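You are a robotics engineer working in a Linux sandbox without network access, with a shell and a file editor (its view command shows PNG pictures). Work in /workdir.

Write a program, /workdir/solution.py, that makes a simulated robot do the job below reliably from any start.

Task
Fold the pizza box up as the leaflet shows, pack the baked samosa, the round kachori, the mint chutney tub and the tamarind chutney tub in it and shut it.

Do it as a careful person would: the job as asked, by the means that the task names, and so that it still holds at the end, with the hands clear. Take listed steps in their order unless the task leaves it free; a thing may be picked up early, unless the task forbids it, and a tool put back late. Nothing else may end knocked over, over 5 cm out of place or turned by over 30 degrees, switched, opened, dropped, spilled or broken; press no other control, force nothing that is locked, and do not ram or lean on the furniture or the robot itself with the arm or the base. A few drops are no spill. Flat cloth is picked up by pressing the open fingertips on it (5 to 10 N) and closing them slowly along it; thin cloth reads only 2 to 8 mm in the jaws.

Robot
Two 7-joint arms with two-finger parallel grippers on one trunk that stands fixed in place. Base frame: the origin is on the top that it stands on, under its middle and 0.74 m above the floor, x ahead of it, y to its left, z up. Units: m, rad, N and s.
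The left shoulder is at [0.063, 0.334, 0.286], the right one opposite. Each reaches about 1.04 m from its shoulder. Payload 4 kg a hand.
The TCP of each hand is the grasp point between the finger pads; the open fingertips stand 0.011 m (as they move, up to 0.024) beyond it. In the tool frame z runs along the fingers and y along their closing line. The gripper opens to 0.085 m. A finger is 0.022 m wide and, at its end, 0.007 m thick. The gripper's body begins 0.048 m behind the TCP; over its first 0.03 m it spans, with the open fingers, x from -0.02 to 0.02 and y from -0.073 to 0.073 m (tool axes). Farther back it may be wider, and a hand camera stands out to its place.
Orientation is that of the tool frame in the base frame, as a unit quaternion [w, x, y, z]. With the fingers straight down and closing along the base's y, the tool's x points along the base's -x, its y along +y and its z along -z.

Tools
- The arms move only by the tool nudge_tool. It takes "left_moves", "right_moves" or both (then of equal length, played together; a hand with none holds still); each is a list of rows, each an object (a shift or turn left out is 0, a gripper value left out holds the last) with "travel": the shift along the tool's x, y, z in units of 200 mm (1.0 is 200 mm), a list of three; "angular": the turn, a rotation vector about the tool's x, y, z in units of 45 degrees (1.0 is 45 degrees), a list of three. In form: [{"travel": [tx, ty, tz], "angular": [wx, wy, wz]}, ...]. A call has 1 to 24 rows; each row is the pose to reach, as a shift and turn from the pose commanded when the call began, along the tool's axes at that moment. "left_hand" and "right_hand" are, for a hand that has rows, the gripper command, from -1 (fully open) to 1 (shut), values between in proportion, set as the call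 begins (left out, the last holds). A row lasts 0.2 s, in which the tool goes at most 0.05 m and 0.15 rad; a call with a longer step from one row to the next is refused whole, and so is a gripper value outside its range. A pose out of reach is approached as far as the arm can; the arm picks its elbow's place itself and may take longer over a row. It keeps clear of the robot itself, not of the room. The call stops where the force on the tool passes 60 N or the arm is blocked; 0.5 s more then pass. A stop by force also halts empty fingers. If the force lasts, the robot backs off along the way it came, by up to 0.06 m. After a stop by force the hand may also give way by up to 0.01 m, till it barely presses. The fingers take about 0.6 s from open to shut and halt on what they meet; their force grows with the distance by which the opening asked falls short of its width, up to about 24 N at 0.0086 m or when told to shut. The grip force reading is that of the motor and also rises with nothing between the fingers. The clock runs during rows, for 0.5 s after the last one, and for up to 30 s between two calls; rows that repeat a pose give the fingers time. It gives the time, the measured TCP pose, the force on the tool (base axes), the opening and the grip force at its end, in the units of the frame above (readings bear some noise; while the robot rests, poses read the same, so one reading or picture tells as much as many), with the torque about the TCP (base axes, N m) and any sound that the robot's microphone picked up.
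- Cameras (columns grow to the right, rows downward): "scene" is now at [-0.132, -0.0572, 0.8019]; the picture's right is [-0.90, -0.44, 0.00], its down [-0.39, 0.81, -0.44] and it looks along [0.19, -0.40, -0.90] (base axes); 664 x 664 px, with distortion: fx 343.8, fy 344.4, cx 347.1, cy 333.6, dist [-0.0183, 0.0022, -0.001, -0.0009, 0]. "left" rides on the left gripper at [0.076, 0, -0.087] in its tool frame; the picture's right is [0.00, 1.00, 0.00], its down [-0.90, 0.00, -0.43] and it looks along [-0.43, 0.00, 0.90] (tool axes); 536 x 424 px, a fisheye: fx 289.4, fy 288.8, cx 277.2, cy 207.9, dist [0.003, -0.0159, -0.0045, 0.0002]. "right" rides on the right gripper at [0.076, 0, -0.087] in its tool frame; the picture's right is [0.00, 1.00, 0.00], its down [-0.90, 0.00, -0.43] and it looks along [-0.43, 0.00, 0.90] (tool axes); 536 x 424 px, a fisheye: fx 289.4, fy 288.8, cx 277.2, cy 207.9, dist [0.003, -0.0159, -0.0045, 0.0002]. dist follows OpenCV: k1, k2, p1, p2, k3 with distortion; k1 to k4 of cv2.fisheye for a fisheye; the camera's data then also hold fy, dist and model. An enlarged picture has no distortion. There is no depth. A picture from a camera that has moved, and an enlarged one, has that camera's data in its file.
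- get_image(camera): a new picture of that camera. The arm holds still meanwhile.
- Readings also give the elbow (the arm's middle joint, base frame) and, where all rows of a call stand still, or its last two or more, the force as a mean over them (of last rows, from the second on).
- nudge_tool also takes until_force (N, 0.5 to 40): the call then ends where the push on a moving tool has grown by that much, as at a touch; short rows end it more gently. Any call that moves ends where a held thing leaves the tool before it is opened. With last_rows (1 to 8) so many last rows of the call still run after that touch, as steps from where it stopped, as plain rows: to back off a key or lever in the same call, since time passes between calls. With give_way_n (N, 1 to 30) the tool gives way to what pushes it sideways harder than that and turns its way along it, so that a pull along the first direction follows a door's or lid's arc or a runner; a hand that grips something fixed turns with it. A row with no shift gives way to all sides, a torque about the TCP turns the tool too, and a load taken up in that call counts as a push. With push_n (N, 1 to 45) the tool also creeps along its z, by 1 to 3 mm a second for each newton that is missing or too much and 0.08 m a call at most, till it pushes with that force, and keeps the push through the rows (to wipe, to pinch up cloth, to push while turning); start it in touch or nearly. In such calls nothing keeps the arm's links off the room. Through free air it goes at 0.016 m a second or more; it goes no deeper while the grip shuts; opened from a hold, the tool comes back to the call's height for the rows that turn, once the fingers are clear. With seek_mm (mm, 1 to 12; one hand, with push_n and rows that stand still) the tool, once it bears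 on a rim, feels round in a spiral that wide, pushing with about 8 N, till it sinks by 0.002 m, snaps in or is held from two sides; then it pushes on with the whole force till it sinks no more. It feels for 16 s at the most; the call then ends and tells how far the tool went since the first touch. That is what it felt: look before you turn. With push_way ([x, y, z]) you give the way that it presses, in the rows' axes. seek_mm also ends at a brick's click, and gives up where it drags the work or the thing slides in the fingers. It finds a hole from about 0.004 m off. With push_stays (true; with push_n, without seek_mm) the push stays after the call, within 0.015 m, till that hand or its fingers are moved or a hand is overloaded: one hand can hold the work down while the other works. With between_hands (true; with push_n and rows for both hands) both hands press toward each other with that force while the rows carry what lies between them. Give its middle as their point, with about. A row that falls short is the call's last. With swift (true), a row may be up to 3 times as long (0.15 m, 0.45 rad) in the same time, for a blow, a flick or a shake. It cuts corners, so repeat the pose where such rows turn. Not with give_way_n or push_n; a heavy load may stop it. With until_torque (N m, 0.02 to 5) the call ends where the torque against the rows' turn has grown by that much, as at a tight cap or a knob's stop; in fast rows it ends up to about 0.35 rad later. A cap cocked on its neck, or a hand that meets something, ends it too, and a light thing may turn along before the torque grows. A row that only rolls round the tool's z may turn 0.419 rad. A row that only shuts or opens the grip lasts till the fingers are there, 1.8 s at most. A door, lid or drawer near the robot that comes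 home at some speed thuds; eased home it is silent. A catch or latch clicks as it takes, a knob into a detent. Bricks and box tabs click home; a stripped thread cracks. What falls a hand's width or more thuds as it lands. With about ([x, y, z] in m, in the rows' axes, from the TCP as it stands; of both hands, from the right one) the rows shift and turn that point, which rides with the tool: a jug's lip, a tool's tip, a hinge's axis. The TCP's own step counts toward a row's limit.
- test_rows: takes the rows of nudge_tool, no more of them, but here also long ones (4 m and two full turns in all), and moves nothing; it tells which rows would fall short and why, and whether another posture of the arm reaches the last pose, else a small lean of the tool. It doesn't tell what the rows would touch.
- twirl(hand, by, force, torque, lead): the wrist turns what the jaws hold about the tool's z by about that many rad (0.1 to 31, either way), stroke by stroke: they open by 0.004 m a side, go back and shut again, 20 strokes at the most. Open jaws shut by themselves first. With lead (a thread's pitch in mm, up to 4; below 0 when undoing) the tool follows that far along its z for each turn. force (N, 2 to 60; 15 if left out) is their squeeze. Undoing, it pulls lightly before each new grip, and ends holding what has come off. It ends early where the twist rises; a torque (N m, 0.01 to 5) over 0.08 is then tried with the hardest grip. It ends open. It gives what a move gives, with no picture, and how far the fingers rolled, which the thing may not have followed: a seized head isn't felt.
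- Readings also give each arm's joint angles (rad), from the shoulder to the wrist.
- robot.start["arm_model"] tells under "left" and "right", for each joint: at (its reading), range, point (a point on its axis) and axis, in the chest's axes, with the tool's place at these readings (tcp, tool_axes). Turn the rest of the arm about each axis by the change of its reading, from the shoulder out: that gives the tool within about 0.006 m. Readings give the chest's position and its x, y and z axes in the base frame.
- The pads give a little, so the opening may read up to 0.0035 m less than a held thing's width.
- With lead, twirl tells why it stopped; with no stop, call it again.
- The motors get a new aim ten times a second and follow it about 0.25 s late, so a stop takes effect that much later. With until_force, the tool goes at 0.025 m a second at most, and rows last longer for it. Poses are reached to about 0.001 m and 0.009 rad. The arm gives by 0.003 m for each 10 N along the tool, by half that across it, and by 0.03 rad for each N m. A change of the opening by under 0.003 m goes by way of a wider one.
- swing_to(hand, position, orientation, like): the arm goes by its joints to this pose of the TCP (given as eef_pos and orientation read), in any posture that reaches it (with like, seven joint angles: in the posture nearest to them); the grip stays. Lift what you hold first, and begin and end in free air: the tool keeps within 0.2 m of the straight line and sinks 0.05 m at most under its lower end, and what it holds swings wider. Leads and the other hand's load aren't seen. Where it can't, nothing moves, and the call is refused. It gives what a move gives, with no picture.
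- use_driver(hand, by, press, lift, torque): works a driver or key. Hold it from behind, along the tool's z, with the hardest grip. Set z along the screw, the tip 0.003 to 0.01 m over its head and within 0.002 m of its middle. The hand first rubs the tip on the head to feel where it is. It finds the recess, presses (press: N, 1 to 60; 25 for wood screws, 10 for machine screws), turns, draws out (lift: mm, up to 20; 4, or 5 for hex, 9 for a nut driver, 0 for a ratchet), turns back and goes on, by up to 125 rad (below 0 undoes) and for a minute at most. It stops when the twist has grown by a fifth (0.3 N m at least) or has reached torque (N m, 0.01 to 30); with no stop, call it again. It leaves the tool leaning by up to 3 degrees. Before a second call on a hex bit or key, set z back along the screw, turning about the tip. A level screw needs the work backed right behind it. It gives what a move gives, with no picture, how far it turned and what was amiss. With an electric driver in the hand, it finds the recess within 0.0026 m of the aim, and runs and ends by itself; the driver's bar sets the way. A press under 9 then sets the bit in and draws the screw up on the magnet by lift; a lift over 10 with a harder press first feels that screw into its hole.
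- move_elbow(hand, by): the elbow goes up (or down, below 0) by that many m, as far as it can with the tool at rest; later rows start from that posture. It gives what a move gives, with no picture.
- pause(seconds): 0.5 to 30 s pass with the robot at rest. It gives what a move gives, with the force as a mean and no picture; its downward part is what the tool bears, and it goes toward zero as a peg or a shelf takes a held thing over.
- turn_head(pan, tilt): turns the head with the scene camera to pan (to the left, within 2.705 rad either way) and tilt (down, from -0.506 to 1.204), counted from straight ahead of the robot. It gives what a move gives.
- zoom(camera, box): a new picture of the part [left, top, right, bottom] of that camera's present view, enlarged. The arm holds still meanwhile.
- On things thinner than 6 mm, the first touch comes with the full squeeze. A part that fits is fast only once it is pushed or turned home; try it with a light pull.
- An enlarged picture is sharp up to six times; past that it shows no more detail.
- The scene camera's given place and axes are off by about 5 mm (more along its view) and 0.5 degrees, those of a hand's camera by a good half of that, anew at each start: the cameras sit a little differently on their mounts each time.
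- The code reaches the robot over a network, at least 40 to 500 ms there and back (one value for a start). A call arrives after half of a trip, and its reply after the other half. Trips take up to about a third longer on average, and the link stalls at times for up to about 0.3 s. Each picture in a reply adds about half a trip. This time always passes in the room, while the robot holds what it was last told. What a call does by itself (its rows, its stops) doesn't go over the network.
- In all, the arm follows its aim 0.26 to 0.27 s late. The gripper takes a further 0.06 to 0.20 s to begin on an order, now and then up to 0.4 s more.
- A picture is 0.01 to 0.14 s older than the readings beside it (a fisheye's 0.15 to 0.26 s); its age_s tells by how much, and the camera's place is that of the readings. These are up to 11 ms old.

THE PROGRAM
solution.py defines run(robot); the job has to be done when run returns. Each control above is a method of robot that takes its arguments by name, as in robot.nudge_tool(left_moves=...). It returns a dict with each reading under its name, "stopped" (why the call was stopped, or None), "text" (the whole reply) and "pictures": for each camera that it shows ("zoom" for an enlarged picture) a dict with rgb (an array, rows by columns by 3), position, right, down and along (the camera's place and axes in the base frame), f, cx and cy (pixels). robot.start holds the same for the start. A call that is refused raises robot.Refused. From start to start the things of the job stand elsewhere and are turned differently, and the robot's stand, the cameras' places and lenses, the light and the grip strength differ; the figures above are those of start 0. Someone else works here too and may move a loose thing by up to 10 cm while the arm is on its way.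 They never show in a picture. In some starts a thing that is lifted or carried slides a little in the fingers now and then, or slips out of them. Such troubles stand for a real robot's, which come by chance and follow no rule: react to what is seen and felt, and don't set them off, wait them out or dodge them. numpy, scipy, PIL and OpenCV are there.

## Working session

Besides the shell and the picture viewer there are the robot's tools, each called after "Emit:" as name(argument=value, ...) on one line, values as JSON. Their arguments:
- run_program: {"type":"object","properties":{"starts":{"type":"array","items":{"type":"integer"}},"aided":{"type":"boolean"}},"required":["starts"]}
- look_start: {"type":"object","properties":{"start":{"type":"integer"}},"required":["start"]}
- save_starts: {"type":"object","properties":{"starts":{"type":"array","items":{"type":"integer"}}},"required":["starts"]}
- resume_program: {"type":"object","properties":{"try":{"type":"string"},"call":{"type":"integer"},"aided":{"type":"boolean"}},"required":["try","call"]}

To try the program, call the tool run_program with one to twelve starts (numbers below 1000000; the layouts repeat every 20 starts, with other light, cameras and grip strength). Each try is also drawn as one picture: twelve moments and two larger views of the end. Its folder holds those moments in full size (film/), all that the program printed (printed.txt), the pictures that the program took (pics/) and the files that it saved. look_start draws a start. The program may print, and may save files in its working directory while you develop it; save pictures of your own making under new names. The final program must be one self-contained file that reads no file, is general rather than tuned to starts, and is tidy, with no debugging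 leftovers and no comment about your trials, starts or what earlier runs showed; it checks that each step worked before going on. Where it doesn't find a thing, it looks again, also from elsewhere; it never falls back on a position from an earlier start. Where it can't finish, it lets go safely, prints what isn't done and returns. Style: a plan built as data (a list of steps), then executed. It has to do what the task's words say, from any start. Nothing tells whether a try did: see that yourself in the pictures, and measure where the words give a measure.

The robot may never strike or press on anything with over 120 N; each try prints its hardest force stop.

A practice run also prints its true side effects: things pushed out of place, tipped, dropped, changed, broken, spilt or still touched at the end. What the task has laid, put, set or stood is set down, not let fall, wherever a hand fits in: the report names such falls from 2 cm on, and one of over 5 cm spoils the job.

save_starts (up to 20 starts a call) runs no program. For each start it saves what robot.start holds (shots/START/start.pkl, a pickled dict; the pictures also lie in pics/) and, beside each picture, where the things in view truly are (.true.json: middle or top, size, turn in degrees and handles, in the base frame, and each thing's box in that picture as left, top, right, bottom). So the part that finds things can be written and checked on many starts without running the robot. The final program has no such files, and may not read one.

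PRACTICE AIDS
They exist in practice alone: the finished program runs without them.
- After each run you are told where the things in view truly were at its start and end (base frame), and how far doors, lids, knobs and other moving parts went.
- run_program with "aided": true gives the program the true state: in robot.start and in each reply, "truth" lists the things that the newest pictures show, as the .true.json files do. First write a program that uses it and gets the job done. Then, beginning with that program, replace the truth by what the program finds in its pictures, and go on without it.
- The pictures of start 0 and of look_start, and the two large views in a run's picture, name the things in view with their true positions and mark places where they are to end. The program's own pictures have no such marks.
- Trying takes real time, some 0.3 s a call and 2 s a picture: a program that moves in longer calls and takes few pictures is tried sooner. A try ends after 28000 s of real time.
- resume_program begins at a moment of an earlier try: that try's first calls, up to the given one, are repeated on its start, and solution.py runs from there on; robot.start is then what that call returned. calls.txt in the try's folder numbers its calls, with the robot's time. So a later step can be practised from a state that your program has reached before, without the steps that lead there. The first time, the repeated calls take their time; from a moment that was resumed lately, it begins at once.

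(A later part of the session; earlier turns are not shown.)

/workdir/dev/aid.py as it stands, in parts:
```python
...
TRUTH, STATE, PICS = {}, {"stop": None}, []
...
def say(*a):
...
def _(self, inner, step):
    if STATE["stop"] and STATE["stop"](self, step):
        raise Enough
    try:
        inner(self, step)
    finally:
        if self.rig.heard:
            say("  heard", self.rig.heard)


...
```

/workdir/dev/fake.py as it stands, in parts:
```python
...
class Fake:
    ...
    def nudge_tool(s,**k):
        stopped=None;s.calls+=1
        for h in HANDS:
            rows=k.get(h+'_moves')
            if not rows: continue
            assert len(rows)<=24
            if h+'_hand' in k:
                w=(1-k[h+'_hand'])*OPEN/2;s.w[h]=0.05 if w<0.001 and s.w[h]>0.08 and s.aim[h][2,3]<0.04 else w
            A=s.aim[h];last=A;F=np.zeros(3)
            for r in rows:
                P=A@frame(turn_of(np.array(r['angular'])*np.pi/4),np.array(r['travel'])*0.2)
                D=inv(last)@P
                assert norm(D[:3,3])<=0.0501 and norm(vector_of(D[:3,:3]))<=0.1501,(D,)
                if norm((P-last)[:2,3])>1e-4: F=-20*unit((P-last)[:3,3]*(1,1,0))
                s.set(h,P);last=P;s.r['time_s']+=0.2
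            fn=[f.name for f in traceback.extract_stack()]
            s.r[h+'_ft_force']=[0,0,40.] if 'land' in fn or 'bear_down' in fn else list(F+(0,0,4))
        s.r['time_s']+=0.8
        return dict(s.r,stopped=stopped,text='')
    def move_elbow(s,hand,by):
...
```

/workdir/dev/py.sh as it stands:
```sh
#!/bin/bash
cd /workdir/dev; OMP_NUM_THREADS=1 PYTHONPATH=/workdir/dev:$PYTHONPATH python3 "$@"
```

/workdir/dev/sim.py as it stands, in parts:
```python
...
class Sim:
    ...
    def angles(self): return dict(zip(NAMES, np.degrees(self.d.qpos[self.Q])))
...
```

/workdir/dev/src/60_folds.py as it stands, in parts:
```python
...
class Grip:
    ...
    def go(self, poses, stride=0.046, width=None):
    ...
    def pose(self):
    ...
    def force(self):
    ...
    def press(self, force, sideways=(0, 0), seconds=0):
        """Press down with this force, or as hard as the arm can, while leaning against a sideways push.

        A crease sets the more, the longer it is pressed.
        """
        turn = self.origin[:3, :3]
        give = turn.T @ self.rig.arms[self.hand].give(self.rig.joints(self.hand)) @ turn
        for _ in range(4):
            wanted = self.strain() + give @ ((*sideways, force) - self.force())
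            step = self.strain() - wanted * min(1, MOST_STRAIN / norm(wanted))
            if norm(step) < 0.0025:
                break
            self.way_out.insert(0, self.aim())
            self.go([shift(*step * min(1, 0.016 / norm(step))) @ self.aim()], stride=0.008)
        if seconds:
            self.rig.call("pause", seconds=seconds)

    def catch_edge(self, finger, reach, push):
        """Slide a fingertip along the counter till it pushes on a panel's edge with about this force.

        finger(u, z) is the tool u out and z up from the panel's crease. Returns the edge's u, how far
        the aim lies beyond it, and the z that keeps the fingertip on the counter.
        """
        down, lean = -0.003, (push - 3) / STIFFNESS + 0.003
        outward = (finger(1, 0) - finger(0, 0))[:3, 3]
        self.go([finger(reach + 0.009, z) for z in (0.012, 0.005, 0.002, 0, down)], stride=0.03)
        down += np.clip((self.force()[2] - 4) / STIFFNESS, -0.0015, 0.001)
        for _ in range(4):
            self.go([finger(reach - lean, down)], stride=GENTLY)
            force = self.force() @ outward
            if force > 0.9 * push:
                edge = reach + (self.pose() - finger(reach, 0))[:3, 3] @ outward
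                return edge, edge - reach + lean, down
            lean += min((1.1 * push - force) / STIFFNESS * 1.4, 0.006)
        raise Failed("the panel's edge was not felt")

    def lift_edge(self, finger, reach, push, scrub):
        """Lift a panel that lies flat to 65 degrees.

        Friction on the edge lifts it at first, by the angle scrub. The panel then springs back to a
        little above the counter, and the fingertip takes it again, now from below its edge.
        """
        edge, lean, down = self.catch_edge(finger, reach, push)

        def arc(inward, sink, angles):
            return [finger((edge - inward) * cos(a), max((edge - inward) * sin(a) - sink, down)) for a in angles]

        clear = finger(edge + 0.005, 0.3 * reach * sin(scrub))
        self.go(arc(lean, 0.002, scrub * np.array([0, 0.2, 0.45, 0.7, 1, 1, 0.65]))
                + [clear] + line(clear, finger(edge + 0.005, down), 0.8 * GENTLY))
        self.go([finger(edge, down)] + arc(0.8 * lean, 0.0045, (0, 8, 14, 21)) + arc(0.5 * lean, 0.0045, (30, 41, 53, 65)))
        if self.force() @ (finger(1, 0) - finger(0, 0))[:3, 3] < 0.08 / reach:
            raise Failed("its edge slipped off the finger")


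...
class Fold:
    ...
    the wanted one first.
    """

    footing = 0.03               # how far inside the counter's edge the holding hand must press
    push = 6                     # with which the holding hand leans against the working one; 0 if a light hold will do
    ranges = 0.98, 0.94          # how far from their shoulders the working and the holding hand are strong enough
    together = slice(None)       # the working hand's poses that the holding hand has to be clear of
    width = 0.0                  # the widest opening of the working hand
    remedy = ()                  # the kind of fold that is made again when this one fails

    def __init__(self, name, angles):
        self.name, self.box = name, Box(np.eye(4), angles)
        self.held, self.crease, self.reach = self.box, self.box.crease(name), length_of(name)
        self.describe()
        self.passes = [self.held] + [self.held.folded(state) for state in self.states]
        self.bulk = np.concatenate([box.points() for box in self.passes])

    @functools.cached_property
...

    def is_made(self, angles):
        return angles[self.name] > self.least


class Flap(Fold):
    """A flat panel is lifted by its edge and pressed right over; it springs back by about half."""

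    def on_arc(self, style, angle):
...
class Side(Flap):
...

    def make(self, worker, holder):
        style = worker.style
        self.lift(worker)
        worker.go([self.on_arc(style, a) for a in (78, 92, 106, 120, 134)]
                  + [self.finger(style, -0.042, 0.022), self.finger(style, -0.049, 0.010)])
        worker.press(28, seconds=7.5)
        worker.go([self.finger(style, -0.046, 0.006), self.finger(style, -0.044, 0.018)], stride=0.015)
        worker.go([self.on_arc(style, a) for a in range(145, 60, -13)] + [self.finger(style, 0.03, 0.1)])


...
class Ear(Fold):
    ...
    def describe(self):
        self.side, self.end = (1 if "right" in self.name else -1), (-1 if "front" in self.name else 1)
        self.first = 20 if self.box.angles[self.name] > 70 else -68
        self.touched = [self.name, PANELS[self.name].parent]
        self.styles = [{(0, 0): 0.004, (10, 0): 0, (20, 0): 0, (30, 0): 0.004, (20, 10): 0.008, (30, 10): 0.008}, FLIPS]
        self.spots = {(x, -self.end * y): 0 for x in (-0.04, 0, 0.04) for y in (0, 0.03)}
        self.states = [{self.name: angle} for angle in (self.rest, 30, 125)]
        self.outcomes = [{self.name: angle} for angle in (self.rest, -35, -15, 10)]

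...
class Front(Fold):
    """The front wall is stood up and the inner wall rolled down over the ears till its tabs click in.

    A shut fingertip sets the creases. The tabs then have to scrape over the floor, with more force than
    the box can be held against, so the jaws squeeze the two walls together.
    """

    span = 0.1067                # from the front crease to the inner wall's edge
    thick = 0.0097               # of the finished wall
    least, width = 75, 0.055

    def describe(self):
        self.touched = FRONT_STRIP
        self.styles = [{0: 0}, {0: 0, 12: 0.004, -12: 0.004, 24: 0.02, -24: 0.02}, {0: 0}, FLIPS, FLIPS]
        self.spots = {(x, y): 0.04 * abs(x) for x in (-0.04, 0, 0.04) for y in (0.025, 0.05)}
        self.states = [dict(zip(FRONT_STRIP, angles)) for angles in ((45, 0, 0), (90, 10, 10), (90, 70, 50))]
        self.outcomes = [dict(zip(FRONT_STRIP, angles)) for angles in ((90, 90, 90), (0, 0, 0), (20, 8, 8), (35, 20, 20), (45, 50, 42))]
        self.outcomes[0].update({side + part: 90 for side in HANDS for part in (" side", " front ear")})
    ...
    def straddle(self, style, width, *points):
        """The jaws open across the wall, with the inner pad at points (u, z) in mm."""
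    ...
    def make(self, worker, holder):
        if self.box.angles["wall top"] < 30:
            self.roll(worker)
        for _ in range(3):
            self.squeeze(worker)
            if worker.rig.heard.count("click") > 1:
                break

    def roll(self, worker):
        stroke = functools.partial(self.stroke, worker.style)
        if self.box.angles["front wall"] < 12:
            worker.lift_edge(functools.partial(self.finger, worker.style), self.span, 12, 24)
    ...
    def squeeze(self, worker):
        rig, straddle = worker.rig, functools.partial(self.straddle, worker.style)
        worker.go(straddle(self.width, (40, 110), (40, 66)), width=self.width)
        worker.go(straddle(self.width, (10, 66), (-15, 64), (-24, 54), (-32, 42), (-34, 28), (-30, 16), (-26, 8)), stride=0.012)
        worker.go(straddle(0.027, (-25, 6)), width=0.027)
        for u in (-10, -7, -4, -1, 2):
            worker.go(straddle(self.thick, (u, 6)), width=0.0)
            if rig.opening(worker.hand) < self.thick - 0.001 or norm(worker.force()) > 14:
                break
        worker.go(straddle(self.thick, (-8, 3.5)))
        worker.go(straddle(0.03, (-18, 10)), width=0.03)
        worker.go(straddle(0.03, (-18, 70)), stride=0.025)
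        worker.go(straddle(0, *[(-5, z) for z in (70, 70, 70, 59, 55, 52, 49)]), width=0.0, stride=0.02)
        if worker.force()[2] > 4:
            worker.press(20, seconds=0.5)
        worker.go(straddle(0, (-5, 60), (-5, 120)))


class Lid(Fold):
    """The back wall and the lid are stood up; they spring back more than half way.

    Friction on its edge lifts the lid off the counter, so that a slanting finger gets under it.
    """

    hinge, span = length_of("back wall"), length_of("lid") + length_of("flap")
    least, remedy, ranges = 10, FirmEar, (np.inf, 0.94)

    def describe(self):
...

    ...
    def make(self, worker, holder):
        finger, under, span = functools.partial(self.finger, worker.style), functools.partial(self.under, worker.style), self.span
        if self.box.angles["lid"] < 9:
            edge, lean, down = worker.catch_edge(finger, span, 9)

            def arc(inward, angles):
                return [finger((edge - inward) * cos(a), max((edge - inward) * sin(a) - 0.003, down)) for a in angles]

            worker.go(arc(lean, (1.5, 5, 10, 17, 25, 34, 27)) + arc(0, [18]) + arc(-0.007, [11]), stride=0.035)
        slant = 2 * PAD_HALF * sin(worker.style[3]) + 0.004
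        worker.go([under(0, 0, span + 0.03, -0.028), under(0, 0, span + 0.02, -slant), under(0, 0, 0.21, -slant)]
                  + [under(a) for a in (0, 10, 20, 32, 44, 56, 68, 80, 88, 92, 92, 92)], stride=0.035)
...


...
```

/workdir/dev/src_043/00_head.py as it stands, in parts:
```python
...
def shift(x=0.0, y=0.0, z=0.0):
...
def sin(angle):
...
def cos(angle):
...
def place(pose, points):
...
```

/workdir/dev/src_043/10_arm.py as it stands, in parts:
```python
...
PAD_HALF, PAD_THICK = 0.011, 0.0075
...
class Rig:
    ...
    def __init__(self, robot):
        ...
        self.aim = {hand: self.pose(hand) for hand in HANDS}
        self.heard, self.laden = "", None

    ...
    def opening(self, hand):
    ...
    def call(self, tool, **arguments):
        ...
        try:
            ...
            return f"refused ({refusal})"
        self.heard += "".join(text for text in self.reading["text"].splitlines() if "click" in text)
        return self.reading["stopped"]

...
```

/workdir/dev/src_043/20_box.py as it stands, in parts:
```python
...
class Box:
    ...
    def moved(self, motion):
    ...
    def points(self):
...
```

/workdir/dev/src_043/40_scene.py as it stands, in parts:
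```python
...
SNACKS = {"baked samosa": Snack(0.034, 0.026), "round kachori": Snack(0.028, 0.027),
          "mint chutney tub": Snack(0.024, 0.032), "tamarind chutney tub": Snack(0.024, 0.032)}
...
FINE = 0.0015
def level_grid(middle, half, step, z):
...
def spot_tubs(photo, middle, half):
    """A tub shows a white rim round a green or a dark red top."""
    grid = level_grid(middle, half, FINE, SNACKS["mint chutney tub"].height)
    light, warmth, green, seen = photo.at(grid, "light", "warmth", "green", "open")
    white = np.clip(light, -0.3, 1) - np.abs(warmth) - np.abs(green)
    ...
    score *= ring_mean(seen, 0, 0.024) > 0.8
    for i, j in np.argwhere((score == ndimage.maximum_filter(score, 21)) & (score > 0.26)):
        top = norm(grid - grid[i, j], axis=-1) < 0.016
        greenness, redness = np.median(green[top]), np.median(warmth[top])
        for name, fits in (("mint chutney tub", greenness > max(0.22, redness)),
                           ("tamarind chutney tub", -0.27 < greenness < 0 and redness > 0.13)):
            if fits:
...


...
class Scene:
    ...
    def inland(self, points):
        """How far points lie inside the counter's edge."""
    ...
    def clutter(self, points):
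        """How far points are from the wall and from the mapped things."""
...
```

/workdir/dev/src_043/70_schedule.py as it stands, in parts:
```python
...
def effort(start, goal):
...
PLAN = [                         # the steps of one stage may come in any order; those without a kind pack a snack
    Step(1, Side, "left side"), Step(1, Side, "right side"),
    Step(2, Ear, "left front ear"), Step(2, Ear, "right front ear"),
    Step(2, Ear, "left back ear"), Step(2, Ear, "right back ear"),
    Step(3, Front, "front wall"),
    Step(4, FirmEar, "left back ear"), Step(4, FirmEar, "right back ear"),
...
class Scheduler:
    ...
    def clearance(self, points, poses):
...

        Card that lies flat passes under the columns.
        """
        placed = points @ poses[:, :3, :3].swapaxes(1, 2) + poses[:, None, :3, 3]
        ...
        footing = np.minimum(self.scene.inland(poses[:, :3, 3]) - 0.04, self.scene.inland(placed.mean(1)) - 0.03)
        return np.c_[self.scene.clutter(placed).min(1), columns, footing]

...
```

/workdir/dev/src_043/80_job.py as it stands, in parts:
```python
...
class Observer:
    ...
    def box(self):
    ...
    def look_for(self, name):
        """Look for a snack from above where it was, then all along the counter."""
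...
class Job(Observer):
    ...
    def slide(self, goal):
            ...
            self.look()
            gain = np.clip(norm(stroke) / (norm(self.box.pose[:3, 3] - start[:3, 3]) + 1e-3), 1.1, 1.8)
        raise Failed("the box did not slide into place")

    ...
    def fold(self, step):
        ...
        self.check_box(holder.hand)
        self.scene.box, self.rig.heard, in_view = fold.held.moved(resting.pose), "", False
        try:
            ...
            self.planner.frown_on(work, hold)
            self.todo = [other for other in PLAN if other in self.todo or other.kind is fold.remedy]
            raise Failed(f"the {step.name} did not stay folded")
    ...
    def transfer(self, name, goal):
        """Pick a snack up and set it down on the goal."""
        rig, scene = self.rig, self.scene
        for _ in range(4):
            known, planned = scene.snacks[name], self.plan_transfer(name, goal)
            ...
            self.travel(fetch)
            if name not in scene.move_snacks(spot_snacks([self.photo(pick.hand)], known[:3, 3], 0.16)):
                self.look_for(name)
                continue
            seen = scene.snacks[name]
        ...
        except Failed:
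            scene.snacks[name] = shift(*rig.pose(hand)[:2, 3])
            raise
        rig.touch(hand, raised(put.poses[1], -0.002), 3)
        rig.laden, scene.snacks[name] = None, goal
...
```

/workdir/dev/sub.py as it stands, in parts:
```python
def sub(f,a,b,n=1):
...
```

View /workdir/my/a.png

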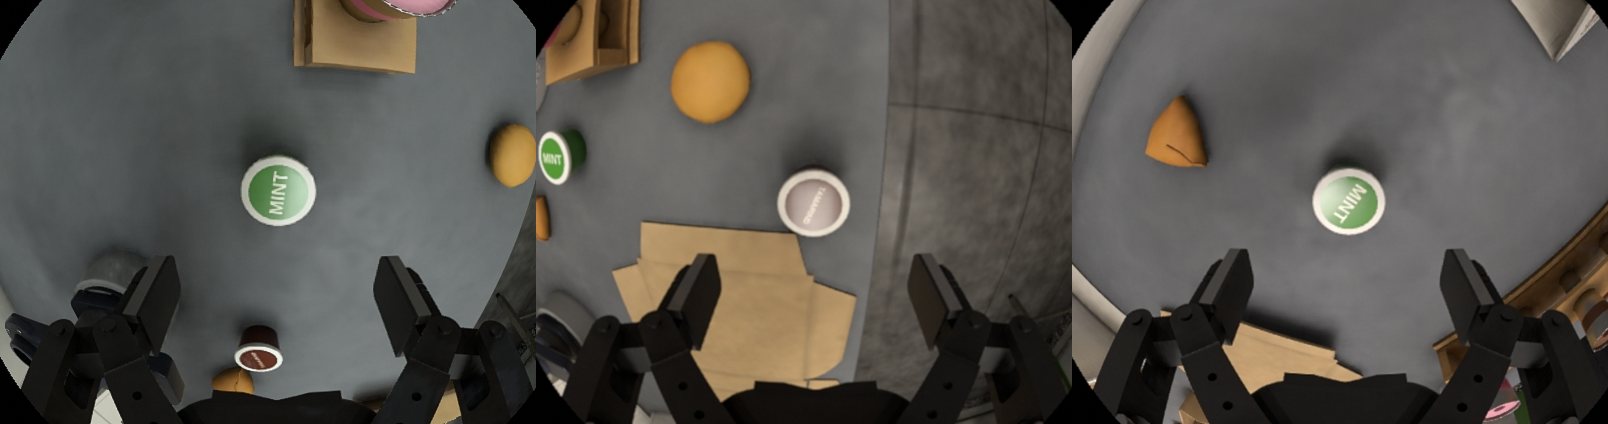

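```bash
cd /workdir/dev; cat > /tmp/ed.py <<'E'
from sub import sub
# clicks
sub('10_arm.py','self.heard, self.laden = "", None','self.clicks, self.laden = 0, None')
sub('10_arm.py','''        self.heard += "".join(text for text in self.reading["text"].splitlines() if "click" in text)
''','''        self.clicks += self.reading["text"].count("click")
''')
sub('80_job.py','self.scene.box, self.rig.heard, in_view = fold.held.moved(resting.pose), "", False','self.scene.box, in_view = fold.held.moved(resting.pose), False')
sub('60_folds.py','''        for _ in range(3):
            self.squeeze(worker)
            if worker.rig.heard.count("click") > 1:
                break
''','''        for _ in range(3):
            if not self.locked:
                self.squeeze(worker)
                self.locked = worker.rig.clicks >= 2

    def is_made(self, angles):
        return self.locked and super().is_made(angles)
''')
sub('60_folds.py','least, width = 75, 0.055','least, width, locked = 75, 0.055, False')
sub('60_folds.py','''        rig, straddle = worker.rig, functools.partial(self.straddle, worker.style)
''','''        straddle = functools.partial(self.straddle, worker.style)
''')
sub('60_folds.py','''        for u in (-10, -7, -4, -1, 2):
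            worker.go(straddle(self.thick, (u, 6)), width=0.0)
            if rig.opening(worker.hand) < self.thick - 0.001 or norm(worker.force()) > 14:
                break
        worker.go(straddle(self.thick, (-8, 3.5)))
        worker.go(straddle(0.03, (-18, 10)), width=0.03)
        worker.go(straddle(0.03, (-18, 70)), stride=0.025)
        worker.go(straddle(0, *[(-5, z) for z in (70, 70, 70, 59, 55, 52, 49)]), width=0.0, stride=0.02)
        if worker.force()[2] > 4:
            worker.press(20, seconds=0.5)
        worker.go(straddle(0, (-5, 60), (-5, 120)))
''','''        for u in (-9, -6, -3, 0, 3):
            worker.go(straddle(self.thick, (u, 6)), width=0.0)
            if worker.rig.opening(worker.hand) < self.thick + 0.001 or norm(worker.force()) > 15:
                break
        middle = 1000 * place(inv(self.crease), worker.pose()[:3, 3])[0]
        worker.go(straddle(self.thick, (middle - 5, 6)))
        worker.go(straddle(0.03, (middle - 15, 10)), width=0.03)
        worker.go(straddle(0.03, (middle - 15, 70)), stride=0.025)
        worker.go(straddle(0, *[(middle - 1.5, z) for z in (70, 70, 70, 59, 55, 52, 49)]), width=0.0, stride=0.02)
        if worker.force()[2] > 3:
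            worker.press(20, seconds=0.5)
        worker.go(straddle(0, (middle, 60), (middle, 120)))
''')
# ears
sub('60_folds.py','for angle in (self.rest, -35, -15, 10)]','for angle in (self.rest, -35, -15)]')
# edge catching
sub('60_folds.py','''        the aim lies beyond it, and the z that keeps the fingertip on the counter.''','''        the aim has to lie beyond it for each newton, and the z that keeps the fingertip on the counter.''')
sub('60_folds.py','return edge, edge - reach + lean, down','return edge, (edge - reach + lean) / force, down')
sub('60_folds.py','''        edge, lean, down = self.catch_edge(finger, reach, push)

''','''        edge, give, down = self.catch_edge(finger, reach, push)
        lean = 1.1 * push * give

''')
sub('60_folds.py','''        if self.box.angles["lid"] < 9:
            edge, lean, down = worker.catch_edge(finger, span, 9)

            def arc(inward, angles):
                return [finger((edge - inward) * cos(a), max((edge - inward) * sin(a) - 0.003, down)) for a in angles]

            worker.go(arc(lean, (1.5, 5, 10, 17, 25, 34, 27)) + arc(0, [18]) + arc(-0.007, [11]), stride=0.035)
        slant = 2 * PAD_HALF * sin(worker.style[3]) + 0.004
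''','''        if self.box.angles["lid"] < 8 and self.box.angles["flap"] < 22:
            self.raise_edge(worker, finger)
        slant = 2 * PAD_HALF * sin(worker.style[3]) + 0.002
''')
sub('60_folds.py','''    def make(self, worker, holder):
        finger, under, span = functools.partial(self.finger, worker.style), functools.partial(self.under, worker.style), self.span
        if self.box.angles["lid"] < 8 and self.box.angles["flap"] < 22:
            self.raise_edge(worker, finger)
''','''    def raise_edge(self, worker):
        """Lift the lid under a light push. If the flap buckles instead, bend it till its edge stays off the counter."""
        finger = functools.partial(self.finger, worker.style)
        edge, give, down = worker.catch_edge(finger, self.span, 9)

        def arc(inward, angles):
            return [finger((edge - inward) * cos(a), max((edge - inward) * sin(a) - 0.003, down)) for a in angles]

        worker.go(arc(6.5 * give, (0, 1.5, 5, 10, 15)), stride=0.035)
        if worker.force()[1] > 2:
            worker.go(arc(6.5 * give, (24, 34, 27)) + arc(0, [18]) + arc(-0.007, [11]), stride=0.035)
        else:
            worker.go([finger(edge + 0.008, z) for z in (0.05, 0.012, 0.005, 0.002, 0, down)], stride=0.03)
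            worker.go([finger(edge - inward, z) for inward, z in ((13 * give, down), (13 * give + 0.003, 0.012), (0.018, 0.02),
                                                                  (0.03, 0.028), (0.015, 0.02), (-0.005, 0.02))], stride=0.005)

    def make(self, worker, holder):
        under, span = functools.partial(self.under, worker.style), self.span
        if self.box.angles["lid"] < 8 and self.box.angles["flap"] < 22:
            self.raise_edge(worker)
''')
# remedy only when the lid came up but the wall did not
sub('60_folds.py','''    remedy = ()                  # the kind of fold that is made again when this one fails
''','')
sub('60_folds.py','''    def is_made(self, angles):
        return angles[self.name] > self.least
''','''    def is_made(self, angles):
        return angles[self.name] > self.least

    def remedy(self, angles):
        """The kind of fold to make again when this one has left the box like this."""
        return None
''')
sub('60_folds.py','least, remedy, ranges = 10, FirmEar, (np.inf, 0.94)','least, ranges = 10, (np.inf, 0.94)')
sub('60_folds.py','''    def raise_edge(self, worker):''','''    def remedy(self, angles):
        return FirmEar if angles["lid"] > 18 else None

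    def raise_edge(self, worker):''')
sub('80_job.py','''            self.todo = [other for other in PLAN if other in self.todo or other.kind is fold.remedy]''','''            remedy = fold.remedy(self.box.angles)
            self.todo = [other for other in PLAN if other in self.todo or (remedy and other.kind is remedy)]''')
# footing of the flat lid
sub('70_schedule.py','''        Card that lies flat passes under the columns.
''','''        Card that lies flat passes under the columns. A flat lid whose crease passes the counter's edge droops and catches there.
''')
sub('70_schedule.py','''        return np.c_[self.scene.clutter(placed).min(1), columns, footing]''','''        if points[points[:, 1] > 0.2, 2].min(initial=1) < 0.004:
            footing = np.minimum(footing, self.scene.inland(poses[:, :3, 3] + 0.148 * poses[:, :3, 1]) + 0.012)
        return np.c_[self.scene.clutter(placed).min(1), columns, footing]''')
sub('80_job.py','''            gain = np.clip(norm(stroke)''','''            if gripped and effort(self.box.pose, goal) > max(0.7 * effort(start, goal), 0.03):
                break
            gain = np.clip(norm(stroke)''')
# tubs in glare
sub('30_photo.py','''    """A tub shows a white rim round a green or a dark red top."""
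    grid = level_grid(middle, half, FINE, SNACKS["mint chutney tub"].height)
''','''    """A tub shows a white rim round a green or a dark red top. Where one is expected, a top pale with glare will do."""
    grid = level_grid(middle, half, FINE, SNACKS["mint chutney tub"].height)
    strict = np.where(norm(grid[..., :2] - middle[:2], axis=-1) < 0.02, 0.45, 1)
''')
sub('30_photo.py','(score > 0.26))','(score > 0.26 * strict))')
sub('30_photo.py','greenness > max(0.22, redness)','greenness > max(0.22 * strict[i, j], redness)')
sub('30_photo.py','redness > 0.13)','redness > 0.13 * strict[i, j])')
sub('80_job.py','''        for _ in range(4):
            known, planned''','''        rig, scene, sought = self.rig, self.scene, False
        for _ in range(4):
            known, planned''')
sub('80_job.py','''        rig, scene = self.rig, self.scene
        rig, scene, sought''','''        rig, scene, sought''')
sub('80_job.py','''known[:3, 3], 0.16)):
                self.look_for(name)
                continue''','''known[:3, 3], 0.16)) and not sought:
                self.look_for(name)
                sought = True
                continue''')
sub('80_job.py','''            scene.snacks[name] = shift(*rig.pose(hand)[:2, 3])
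            raise''','''            scene.snacks[name] = shift(*rig.pose(hand)[:2, 3])
            rig.laden = hand if rig.opening(hand) > 0.02 else None
            raise''')
E
PYTHONPATH=. python3 /tmp/ed.py
python3 - <<'E'
p='/workdir/dev/aid.py';s=open(p).read()
s=s.replace('''        if self.rig.heard:
            say("  heard", self.rig.heard)''','''        if self.rig.clicks != STATE.get("clicks", 0):
            STATE["clicks"] = self.rig.clicks
            say("  clicks", self.rig.clicks)''')
s=s.replace('''    if STATE["stop"] and STATE["stop"](self, step):''','''    if STATE["stop"] and STATE["stop"](self, step) or len(self.scheduler.mishaps) > 4 or self.rig.reading["time_s"] > 1700:''')
open(p,'w').write(s)
E
grep -h "^       " ../runs/043_*/log.txt | grep -v TRUE | sed 's/[0-9.-]\+/N/g' | sort | uniq -c | sort -rn | cut -c1-220 | head -20; sed -n 70,100p fake.py; cat show.sh
```

```text
   1098        stops so far: N, the hardest at N N
    138        stops so far: N
     29        stopped in row N (right hand): the force on the tool changed by as much as was asked; the commanded pose now lies on the row's line, as far along as the tool got
     25        stopped in row N (left hand): the force on the tool changed by as much as was asked; the commanded pose now lies on the row's line, as far along as the tool got
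     20        stops so far: N, the hardest at N N / stopped in row N (right hand): the force on the tool passed its limit at N N (the readings are from after the stop); the commanded pose is now the measured one
      8        stops so far: N, the hardest at N N / stopped in row N (left hand): the force on the tool passed its limit at N N (the readings are from after the stop); the commanded pose is now the measured one
      8        stops so far: N, the hardest at N N / stopped in row N (left hand): the force on the tool changed by as much as was asked; the commanded pose now lies on the row's line, as far along as the tool got
      6        stops so far: N, the hardest at N N / stopped in row N (right hand): the force on the tool changed by as much as was asked; the commanded pose now lies on the row's line, as far along as the tool got
      5        stops so far: N, the hardest at N N / stopped in row N (left hand): the arm was blocked; the commanded pose is now the measured one
      3        stops so far: N / stopped in row N (left hand): the force on the tool changed by as much as was asked; the commanded pose now lies on the row's line, as far along as the tool got
      2        heard: click, click
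      1        stops so far: N / stopped in row N (right hand): the force on the tool changed by as much as was asked; the commanded pose now lies on the row's line, as far along as the tool got
      1        stops so far: N / stopped in row N (left hand): the arm was blocked; the commanded pose is now the measured one
      1        stopped in row N (right hand): the held thing left the tool; the commanded pose is now the measured one
      1        left hand out of reach, approached as far as the arm can: row N
      1        heard: thud, thud
    for hand in HANDS: self.travel([Move(hand,[raised(self.rig.aim[hand],max(0,HIGH-self.rig.aim[hand][2,3]))],0.0)])
    self.scene.to_wall,self.scene.wall=sc.to_wall,sc.wall
    n=len(list(self.sweep_hands(0.33,180)))
    self.scene.__dict__.update(sc.__dict__);F.job=self
    if VERBOSE: print('  survey',n,'photos',round(F.r['time_s']))
Job.survey=survey
import lay
for f in (fit_box,agreement,has_moved,refine,spot_snacks): setattr(lay,f.__name__,f)
def tagged(name):
    f=getattr(Job,name)
    def g(self,*a,**k):
        old=F.tag;F.tag=old+'/'+name+' '+' '.join(x if isinstance(x,str) else x.name for x in a if isinstance(x,(str,Step)));t=F.r['time_s'];c=time.process_time()
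        try: return f(self,*a,**k)
        finally:
            if VERBOSE and name!='stand_back': print('  ',F.tag,'%.0f s cpu %.1f'%(F.r['time_s']-t,time.process_time()-c),place(inv(self.box.pose),a[1][:3,3]) if name=='transfer' else '')
            if name=='stand_back':
                p=(inv(self.box.pose)@self.rig.aim[a[0]])[:3,3]
                if norm(p[:2]-(0,0.07))>0.25: F.warn('far',-norm(p[:2]-(0,0.07)))
            F.tag=old
    setattr(Job,name,g)
for n in('slide','fold','transfer','calibrate','stand_back'): tagged(n)
import inspect,collections,textwrap
src=textwrap.dedent(inspect.getsource(Planner.best_route)).replace("    if not good.any():","    WHY.append((hand,good.any(),np.c_[misses.max(1)>=0.004,gap.min(1)<=0.008,apart.min(1)<=-0.004,slack[:,count-1:].min(1)<=0.15,np.abs(np.diff(joints,axis=1)).max((1,2))>=0.5].mean(0).round(1),gap[:,0].max().round(3),gap[:,-1].max().round(3),apart[:,count-1:].min(1).max().round(3),stances[hand].pose[:3,3].round(2),goal[:3,3].round(2),stances[hand].joints.round(1),joints[np.argmin(misses.max(1)),count-1].round(1),culprit(self,hand,gap,misses,moving,routes,paths)))\n    if not good.any():")
def culprit(self,hand,gap,misses,moving,routes,paths):
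    i=np.argmax(gap.min(1)-(misses.max(1)>0.004));k=np.argmin(gap[i]);b=moving[i,k]
    o={'scene':self.scene.distance(b[:,:3])-b[:,3],'box':self.scene.box.distance(b[:,:3])-b[:,3],'trunk':gaps(b[:-2,None],TRUNK[None])[:,0],'ostub':gaps(b[:-2,None],self.rig.arms[OTHER[hand]].stub[None])[:,0],'stub':gaps(b[:-10,None],self.rig.arms[hand].stub[None])[:,0]}
    n=min(o,key=lambda n:o[n].min());return f'route {i} row {k}/{sum(map(len,routes[i]))} at {paths[i,k,:3,3].round(2)} gap {gap[i,k]:.3f} {n} ball {o[n].argmin()} {o[n].min():.3f}'
lay.culprit=culprit
lay.WHY=WHY=[];exec(src,lay.__dict__);Planner.best_route=lay.best_route
def explain(name):
    f=getattr(Job,name)
#!/bin/bash
cat "$@" | tr -d '\000' | grep -av "^   survey" | grep -av "why survey reach 0\|survey [0-9] photos" | cut -c1-250 | awk '/why/{n=0} /^        /{n++; if(n>1) next} {print}'Traceback (most recent call last):
  File "/tmp/ed.py", line 126, in <module>
    sub('30_photo.py','''    """A tub shows a white rim round a green or a dark red top."""
    ~~~^^^^^^^^^^^^^^^^^^^^^^^^^^^^^^^^^^^^^^^^^^^^^^^^^^^^^^^^^^^^^^^^^^^^^^^^^^^^^^^^^^^^
        grid = level_grid(middle, half, FINE, SNACKS["mint chutney tub"].height)
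        ^^^^^^^^^^^^^^^^^^^^^^^^^^^^^^^^^^^^^^^^^^^^^^^^^^^^^^^^^^^^^^^^^^^^^^^^
    ...<2 lines>...
        strict = np.where(norm(grid[..., :2] - middle[:2], axis=-1) < 0.02, 0.45, 1)
        ^^^^^^^^^^^^^^^^^^^^^^^^^^^^^^^^^^^^^^^^^^^^^^^^^^^^^^^^^^^^^^^^^^^^^^^^^^^^
    ''')
    ^^^^
  File "/workdir/dev/sub.py", line 2, in sub
    p='/workdir/dev/src/'+f;s=open(p).read();assert s.count(a)>=1,(f,a);open(p,'w').write(s.replace(a,b) if n==0 else s.replace(a,b,n))
                                                    ^^^^^^^^^^^^^
AssertionError: ('30_photo.py', '    """A tub shows a white rim round a green or a dark red top."""\n    grid = level_grid(middle, half, FINE, SNACKS["mint chutney tub"].height)\n')
```

```bash
cd /workdir; python3 dev/seg.py 043_start120 "fold right side" 1 | cut -c1-170; python3 dev/seg.py 043_start134 "fold right side" 1 | cut -c1-170; grep -h "Setback" runs/043_*/story.txt | sed 's/^\[[0-9]*s\] //' | cut -c1-100| sort | uniq -c | sort -rn
```

```text
## [260s] fold right side worker right (0.03, -12, 0, -1) 0.035 holder (((-0.01), -0.03), 270, 46) 0.006 cpu 0.5
264.3 l n11 tip [-10.6 -22.8 83.7] F [-0.1 -0.3 -0.3] O [0.5 -0.4 0.9] 
266.6 l n7 tip [-11.7 -19.5 10.7] F [1.8 -4.5 12.] O [-0.5 -0.1 -0.1] 
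268.9 r n8 tip [164.7 25.8 80.4] F [-0.3 -0.3 -0.2] O [2.1 -3. 11.2] 
270.2 l n3 tip [-11.7 -19.5 10.7] F [-1.6 -2. 19.9] O [-0.1 0.3 0.3] 
271.0 l n1 tip [-11.8 -19.6 10.7] F [-2.3 -1.9 21.1] O [0.4 -0.2 -0.5] 
273.1 r n7 tip [162.2 24.9 0.5] F [0.3 0.4 7.9] O [-3. -1.6 22.8] 
274.8 r n5 tip [150.4 24.8 1.] F [15.2 2.6 5.8] O [-3.9 -1.6 21.6] 
277.9 r n12 tip [154.9 24.3 0.9] F [-0.3 0.1 4.9] O [-4.7 -2.3 21.6] 
280.4 r n9 tip [121.2 24.4 36.5] F [-0.7 0.4 -0.4] O [-4.4 -2.2 20.9] 
## [280s] Setback: its edge slipped off the finger
281.8 r n4 tip [120.2 25.1 113.8] F [0.6 0.7 0.4] O [-5.1 -1. 22.5] 
283.9 l n6 tip [-11.3 -20.9 83.6] F [-0.1 -0.3 0.2] O [-0.6 -0.7 0.1] 
286.9 l n11 tip [-1.8 -101.3 223.3] F [-1.2 -0.1 0.3] O [-0.2 -1.1 0.7] 
288.9 r n6 tip [78.1 140.8 250.7] F [-0.4 -0.3 0.6] O [-0.6 0.3 0.8] 
## [289s] look agree 1.00 cpu 0.4 pics 33 (0.306,-0.573,-174) rs=2 ls=96 lfe=-45 lbe=-44
 TRUE off [0.7 0.8] 0.1 tilt 0 ls=96 lfe=-45 lbe=-45 bs:7mm
## [266s] fold right side worker right (0.03, -12, 0, -1) 0.035 holder (((-0.01), -0.03), 270, 46) 0.006 cpu 0.5
270.1 l n11 tip [-8.6 -20.8 90.9] F [-0.4 -0.4 0.6] O [0.1 0.2 -0.1] 
272.4 l n7 tip [-9. -20.4 10.7] F [1. -1.7 4.7] O [-0.3 0.6 0.1] 
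274.7 r n8 tip [162.7 23.4 83.7] F [0.1 -1. -0.1] O [0.6 -1.7 5.1] 
275.7 l n2 tip [-9. -20.4 10.7] F [-1.3 -0.6 14.5] O [-0.3 -0.3 0.3] 
276.6 l n1 tip [-9. -20.4 10.6] F [-5. 0.9 16.5] O [0.1 -0.6 -0.2] 
278.6 r n7 tip [161.5 23. 0.8] F [-0.1 -1. 0.5] O [-4.5 0.5 16.7] 
280.3 r n5 tip [149.2 24.5 0.9] F [15.3 2.5 4.7] O [-5.9 -1.4 17.2] 
283.4 r n12 tip [153.9 22.5 0.6] F [0.2 -0.4 2.1] O [-6.7 -0.9 18.2] 
285.8 r n9 tip [120.5 22.9 39.6] F [0.4 -0.2 1.] O [-6.7 -1.4 16.6] 
## [286s] Setback: its edge slipped off the finger
287.5 r n4 tip [120.9 23.2 117.6] F [-0.5 0.1 0.] O [-6.5 -2. 16.8] 
289.5 l n6 tip [-8. -21.8 91.] F [0.1 -0.3 0.5] O [-0.5 0. 0.1] 
292.5 l n11 tip [1. -102.2 228.4] F [0. 0.1 -0.7] O [-0.3 0.1 0.6] 
294.6 r n7 tip [-0.7 118.6 271.5] F [0.4 0.5 -0.3] O [0.5 -0.7 -0.3] 
## [295s] look agree 1.00 cpu 0.4 pics 36 (0.328,-0.559,-176) ls=95 lfe=-45 lbe=-44
 TRUE off [-0.2 1.4] -0.3 tilt 0 ls=96 lfe=-45 lbe=-45 bs:6mm
     54 Setback: the front wall did not stay folded
     25 Setback: the flap did not stay folded
     22 Setback: no hand can slide the box
     10 Setback: the right hand did not arrive: stopped in row 4 (right hand): the force on the tool passed 
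     10 Setback: the panel's edge was not felt
      8 Setback: the right hand did not arrive: stopped in row 5 (right hand): the force on the tool passed 
      7 Setback: the back wall did not stay folded
      5 Setback: the left hand did not arrive: stopped in row 5 (left hand): the arm was blocked; the comman
      5 Setback: the left hand did not arrive: stopped in row 3 (left hand): the force on the tool passed it
      4 Setback: the mint chutney tub is not where it was seen
      4 Setback: its edge slipped off the finger
      3 Setback: the tamarind chutney tub is not where it was seen
      3 Setback: the left hand did not arrive: stopped in row 4 (left hand): the force on the tool passed it
      2 Setback: the right wing did not stay folded
      2 Setback: the right side did not stay folded
      2 Setback: the right hand did not arrive: stopped in row 3 (right hand): the force on the tool passed 
      2 Setback: the left front ear did not stay folded
      2 Setback: the box is not in sight
      1 Setback: the right hand did not arrive: stopped in row 12 (right hand): the held thing left the tool
      1 Setback: the right back ear did not stay folded
      1 Setback: the lid did not stay folded
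      1 Setback: the left wing did not stay folded
      1 Setback: the left hand did not arrive: stopped in row 1 (left hand): the arm was blocked; the comman
      1 Setback: the left back ear did not stay folded
      1 Setback: the hands have no room to fold the right back ear
      1 Setback: the box is not where it was
      1 Setback: the box did not slide into place
```

```bash
cd /workdir/dev; python3 - <<'E'
s=open('/tmp/ed.py').read()
s='from sub import sub\n'+s[s.index('# tubs in glare'):].replace('30_photo.py','40_scene.py')
open('/tmp/ed2.py','w').write(s)
E
PYTHONPATH=. python3 /tmp/ed2.py && ./x.sh dev/aid.py && sed -n 100,130p fake.py; sed -i "s/return dict(s.r,stopped=stopped,text='')/return dict(s.r,stopped=stopped,text='click' if 'squeeze' in [f.name for f in traceback.extract_stack()] else '')/" fake.py; (time ./py.sh fake.py 0 1 2 3 5 6 > /tmp/f1.txt 2>&1) 2>&1 | grep real & (time ./py.sh fake.py 11 14 17 18 8 9 > /tmp/f2.txt 2>&1) 2>&1 | grep real; wait; ./show.sh /tmp/f1.txt /tmp/f2.txt | cut -c1-200 | head -70
```

```text
    f=getattr(Job,name)
    def g(self,*a,**k):
        WHY.clear();r=None
        try: r=f(self,*a,**k);return r
        finally:
            if (not r or len(WHY)>30) and VERBOSE:
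                print('      why',F.tag,name,len(WHY),'[miss gap apart slack jump] gap0 gapN apartN')
                for w in [w for w in WHY if not w[1]][:60:10]: print('        ',*w,flush=True)
    setattr(Job,name,g)
for n in('reach','plan_transfer','team_up'): explain(n)
SETB=[a for a in sys.argv if a.startswith('-s')]
if SETB: lay.SETBACKS=int(SETB[0][2:])
VERBOSE='-v' in sys.argv
for ST in [int(a) for a in sys.argv[1:] if a[0]!='-']:
    F=Fake(ST);print('start',ST,flush=True);c=time.process_time()
    run(F)
    for k,v in F.worst.items(): print('     !',k,v)
    print('   time',round(F.r['time_s']),'calls',F.calls,'lifts',F.lifts,'pics',F.pics,'cpu %.0f'%(time.process_time()-c),flush=True)
real	5m14.453s
real	7m12.680s
start 0
The box is folded, packed and shut.
     ! ('survey/fold left front ear', 'room left clutter 0 ball 30 in make>go') -0.003
     ! ('survey/fold right front ear', 'room left clutter 1 ball 12 in make>go') 0.002
     ! ('survey/fold right front ear', 'snack left in make>go') -0.005
     ! ('survey/fold right front ear', 'room left clutter 1 ball 14 in make>go') -0.005
   time 931 calls 347 lifts 33 pics 90 cpu 58
start 1
The box is folded, packed and shut.
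     ! ('survey/fold left front ear', 'room left clutter 0 ball 30 in make>go') -0.001
   time 784 calls 280 lifts 39 pics 70 cpu 39
start 2
The box is folded, packed and shut.
   time 784 calls 275 lifts 38 pics 70 cpu 36
start 3
The box is folded, packed and shut.
     ! ('survey/fold right side', 'arms in fold>travel') -0.002
     ! ('survey/fold right side', 'arms in make>go') 0.009
     ! ('survey/fold right wing/stand_back right', 'far in run') -0.6
   time 893 calls 312 lifts 29 pics 74 cpu 47
start 5
The box is folded, packed and shut.
     ! ('survey/slide /stand_back right', 'swing in stand_back>travel') 0.0
   time 938 calls 335 lifts 40 pics 84 cpu 55
start 6
Setback: the hands have no room to fold the right back ear
Setback: the hands have no room to fold the right back ear
The box is folded, packed and shut.
   time 971 calls 375 lifts 33 pics 100 cpu 76
start 11
The box is folded, packed and shut.
     ! ('survey/fold right wing', 'room left clutter 0 ball 29 in land>go') -0.002
     ! ('survey/fold right wing', 'room left clutter 0 ball 29 in tighten>go') -0.002
   time 979 calls 345 lifts 38 pics 85 cpu 69
start 14
The box is folded, packed and shut.
     ! ('survey/fold flap/stand_back right', 'far in run') -0.571
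   time 988 calls 370 lifts 43 pics 96 cpu 62
start 17
The box is folded, packed and shut.
   time 806 calls 304 lifts 35 pics 80 cpu 40
start 18
Setback: the hands have no room to fold the back wall
Setback: the hands have no room to fold the back wall
Setback: the hands have no room to fold the back wall
Setback: the hands have no room to fold the back wall
The box is folded, packed and shut.
     ! ('survey/fold right back ear', 'room left clutter 0 ball 29 in make>go') -0.022
     ! ('survey/fold right back ear', 'room right clutter 0 ball 29 in make>go') -0.011
     ! ('survey/transfer baked samosa', 'room right clutter 0 ball 29 in put_aside>transfer') -0.04
     ! ('survey/fold back wall', 'room right clutter 0 ball 29 in make>go') -0.03
     ! ('survey/fold right wing', 'room left clutter 0 ball 29 in land>go') -0.04
     ! ('survey/fold right wing', 'room left clutter 0 ball 29 in tighten>go') -0.04
     ! ('survey/fold right wing', 'room left clutter 0 ball 29 in pay>fold') -0.034
   time 1163 calls 423 lifts 57 pics 109 cpu 140
start 8
The box is folded, packed and shut.
     ! ('survey/fold right wing/stand_back right', 'far in run') -0.569
     ! ('survey/fold lid/stand_back right', 'swing in stand_back>travel') 0.0
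   time 959 calls 335 lifts 46 pics 86 cpu 55
start 9
The box is folded, packed and shut.
     ! ('survey/fold right front ear', 'room left clutter 1 ball 12 in make>go') -0.013
     ! ('survey/fold right front ear', 'snack left in make>go') -0.017
     ! ('survey/fold right front ear', 'room left clutter 1 ball 14 in make>go') -0.017
     ! ('survey/fold right back ear', 'room left clutter 1 ball 8 in land>go') -0.002
     ! ('survey/fold right back ear', 'snack left in land>go') -0.002
     ! ('survey/fold right back ear', 'room left clutter 1 ball 8 in pay>fold') -0.0
     ! ('survey/fold right back ear', 'snack left in pay>fold') -0.0
     ! ('survey/fold left back ear', 'room left clutter 1 ball 17 in make>go') -0.001
```

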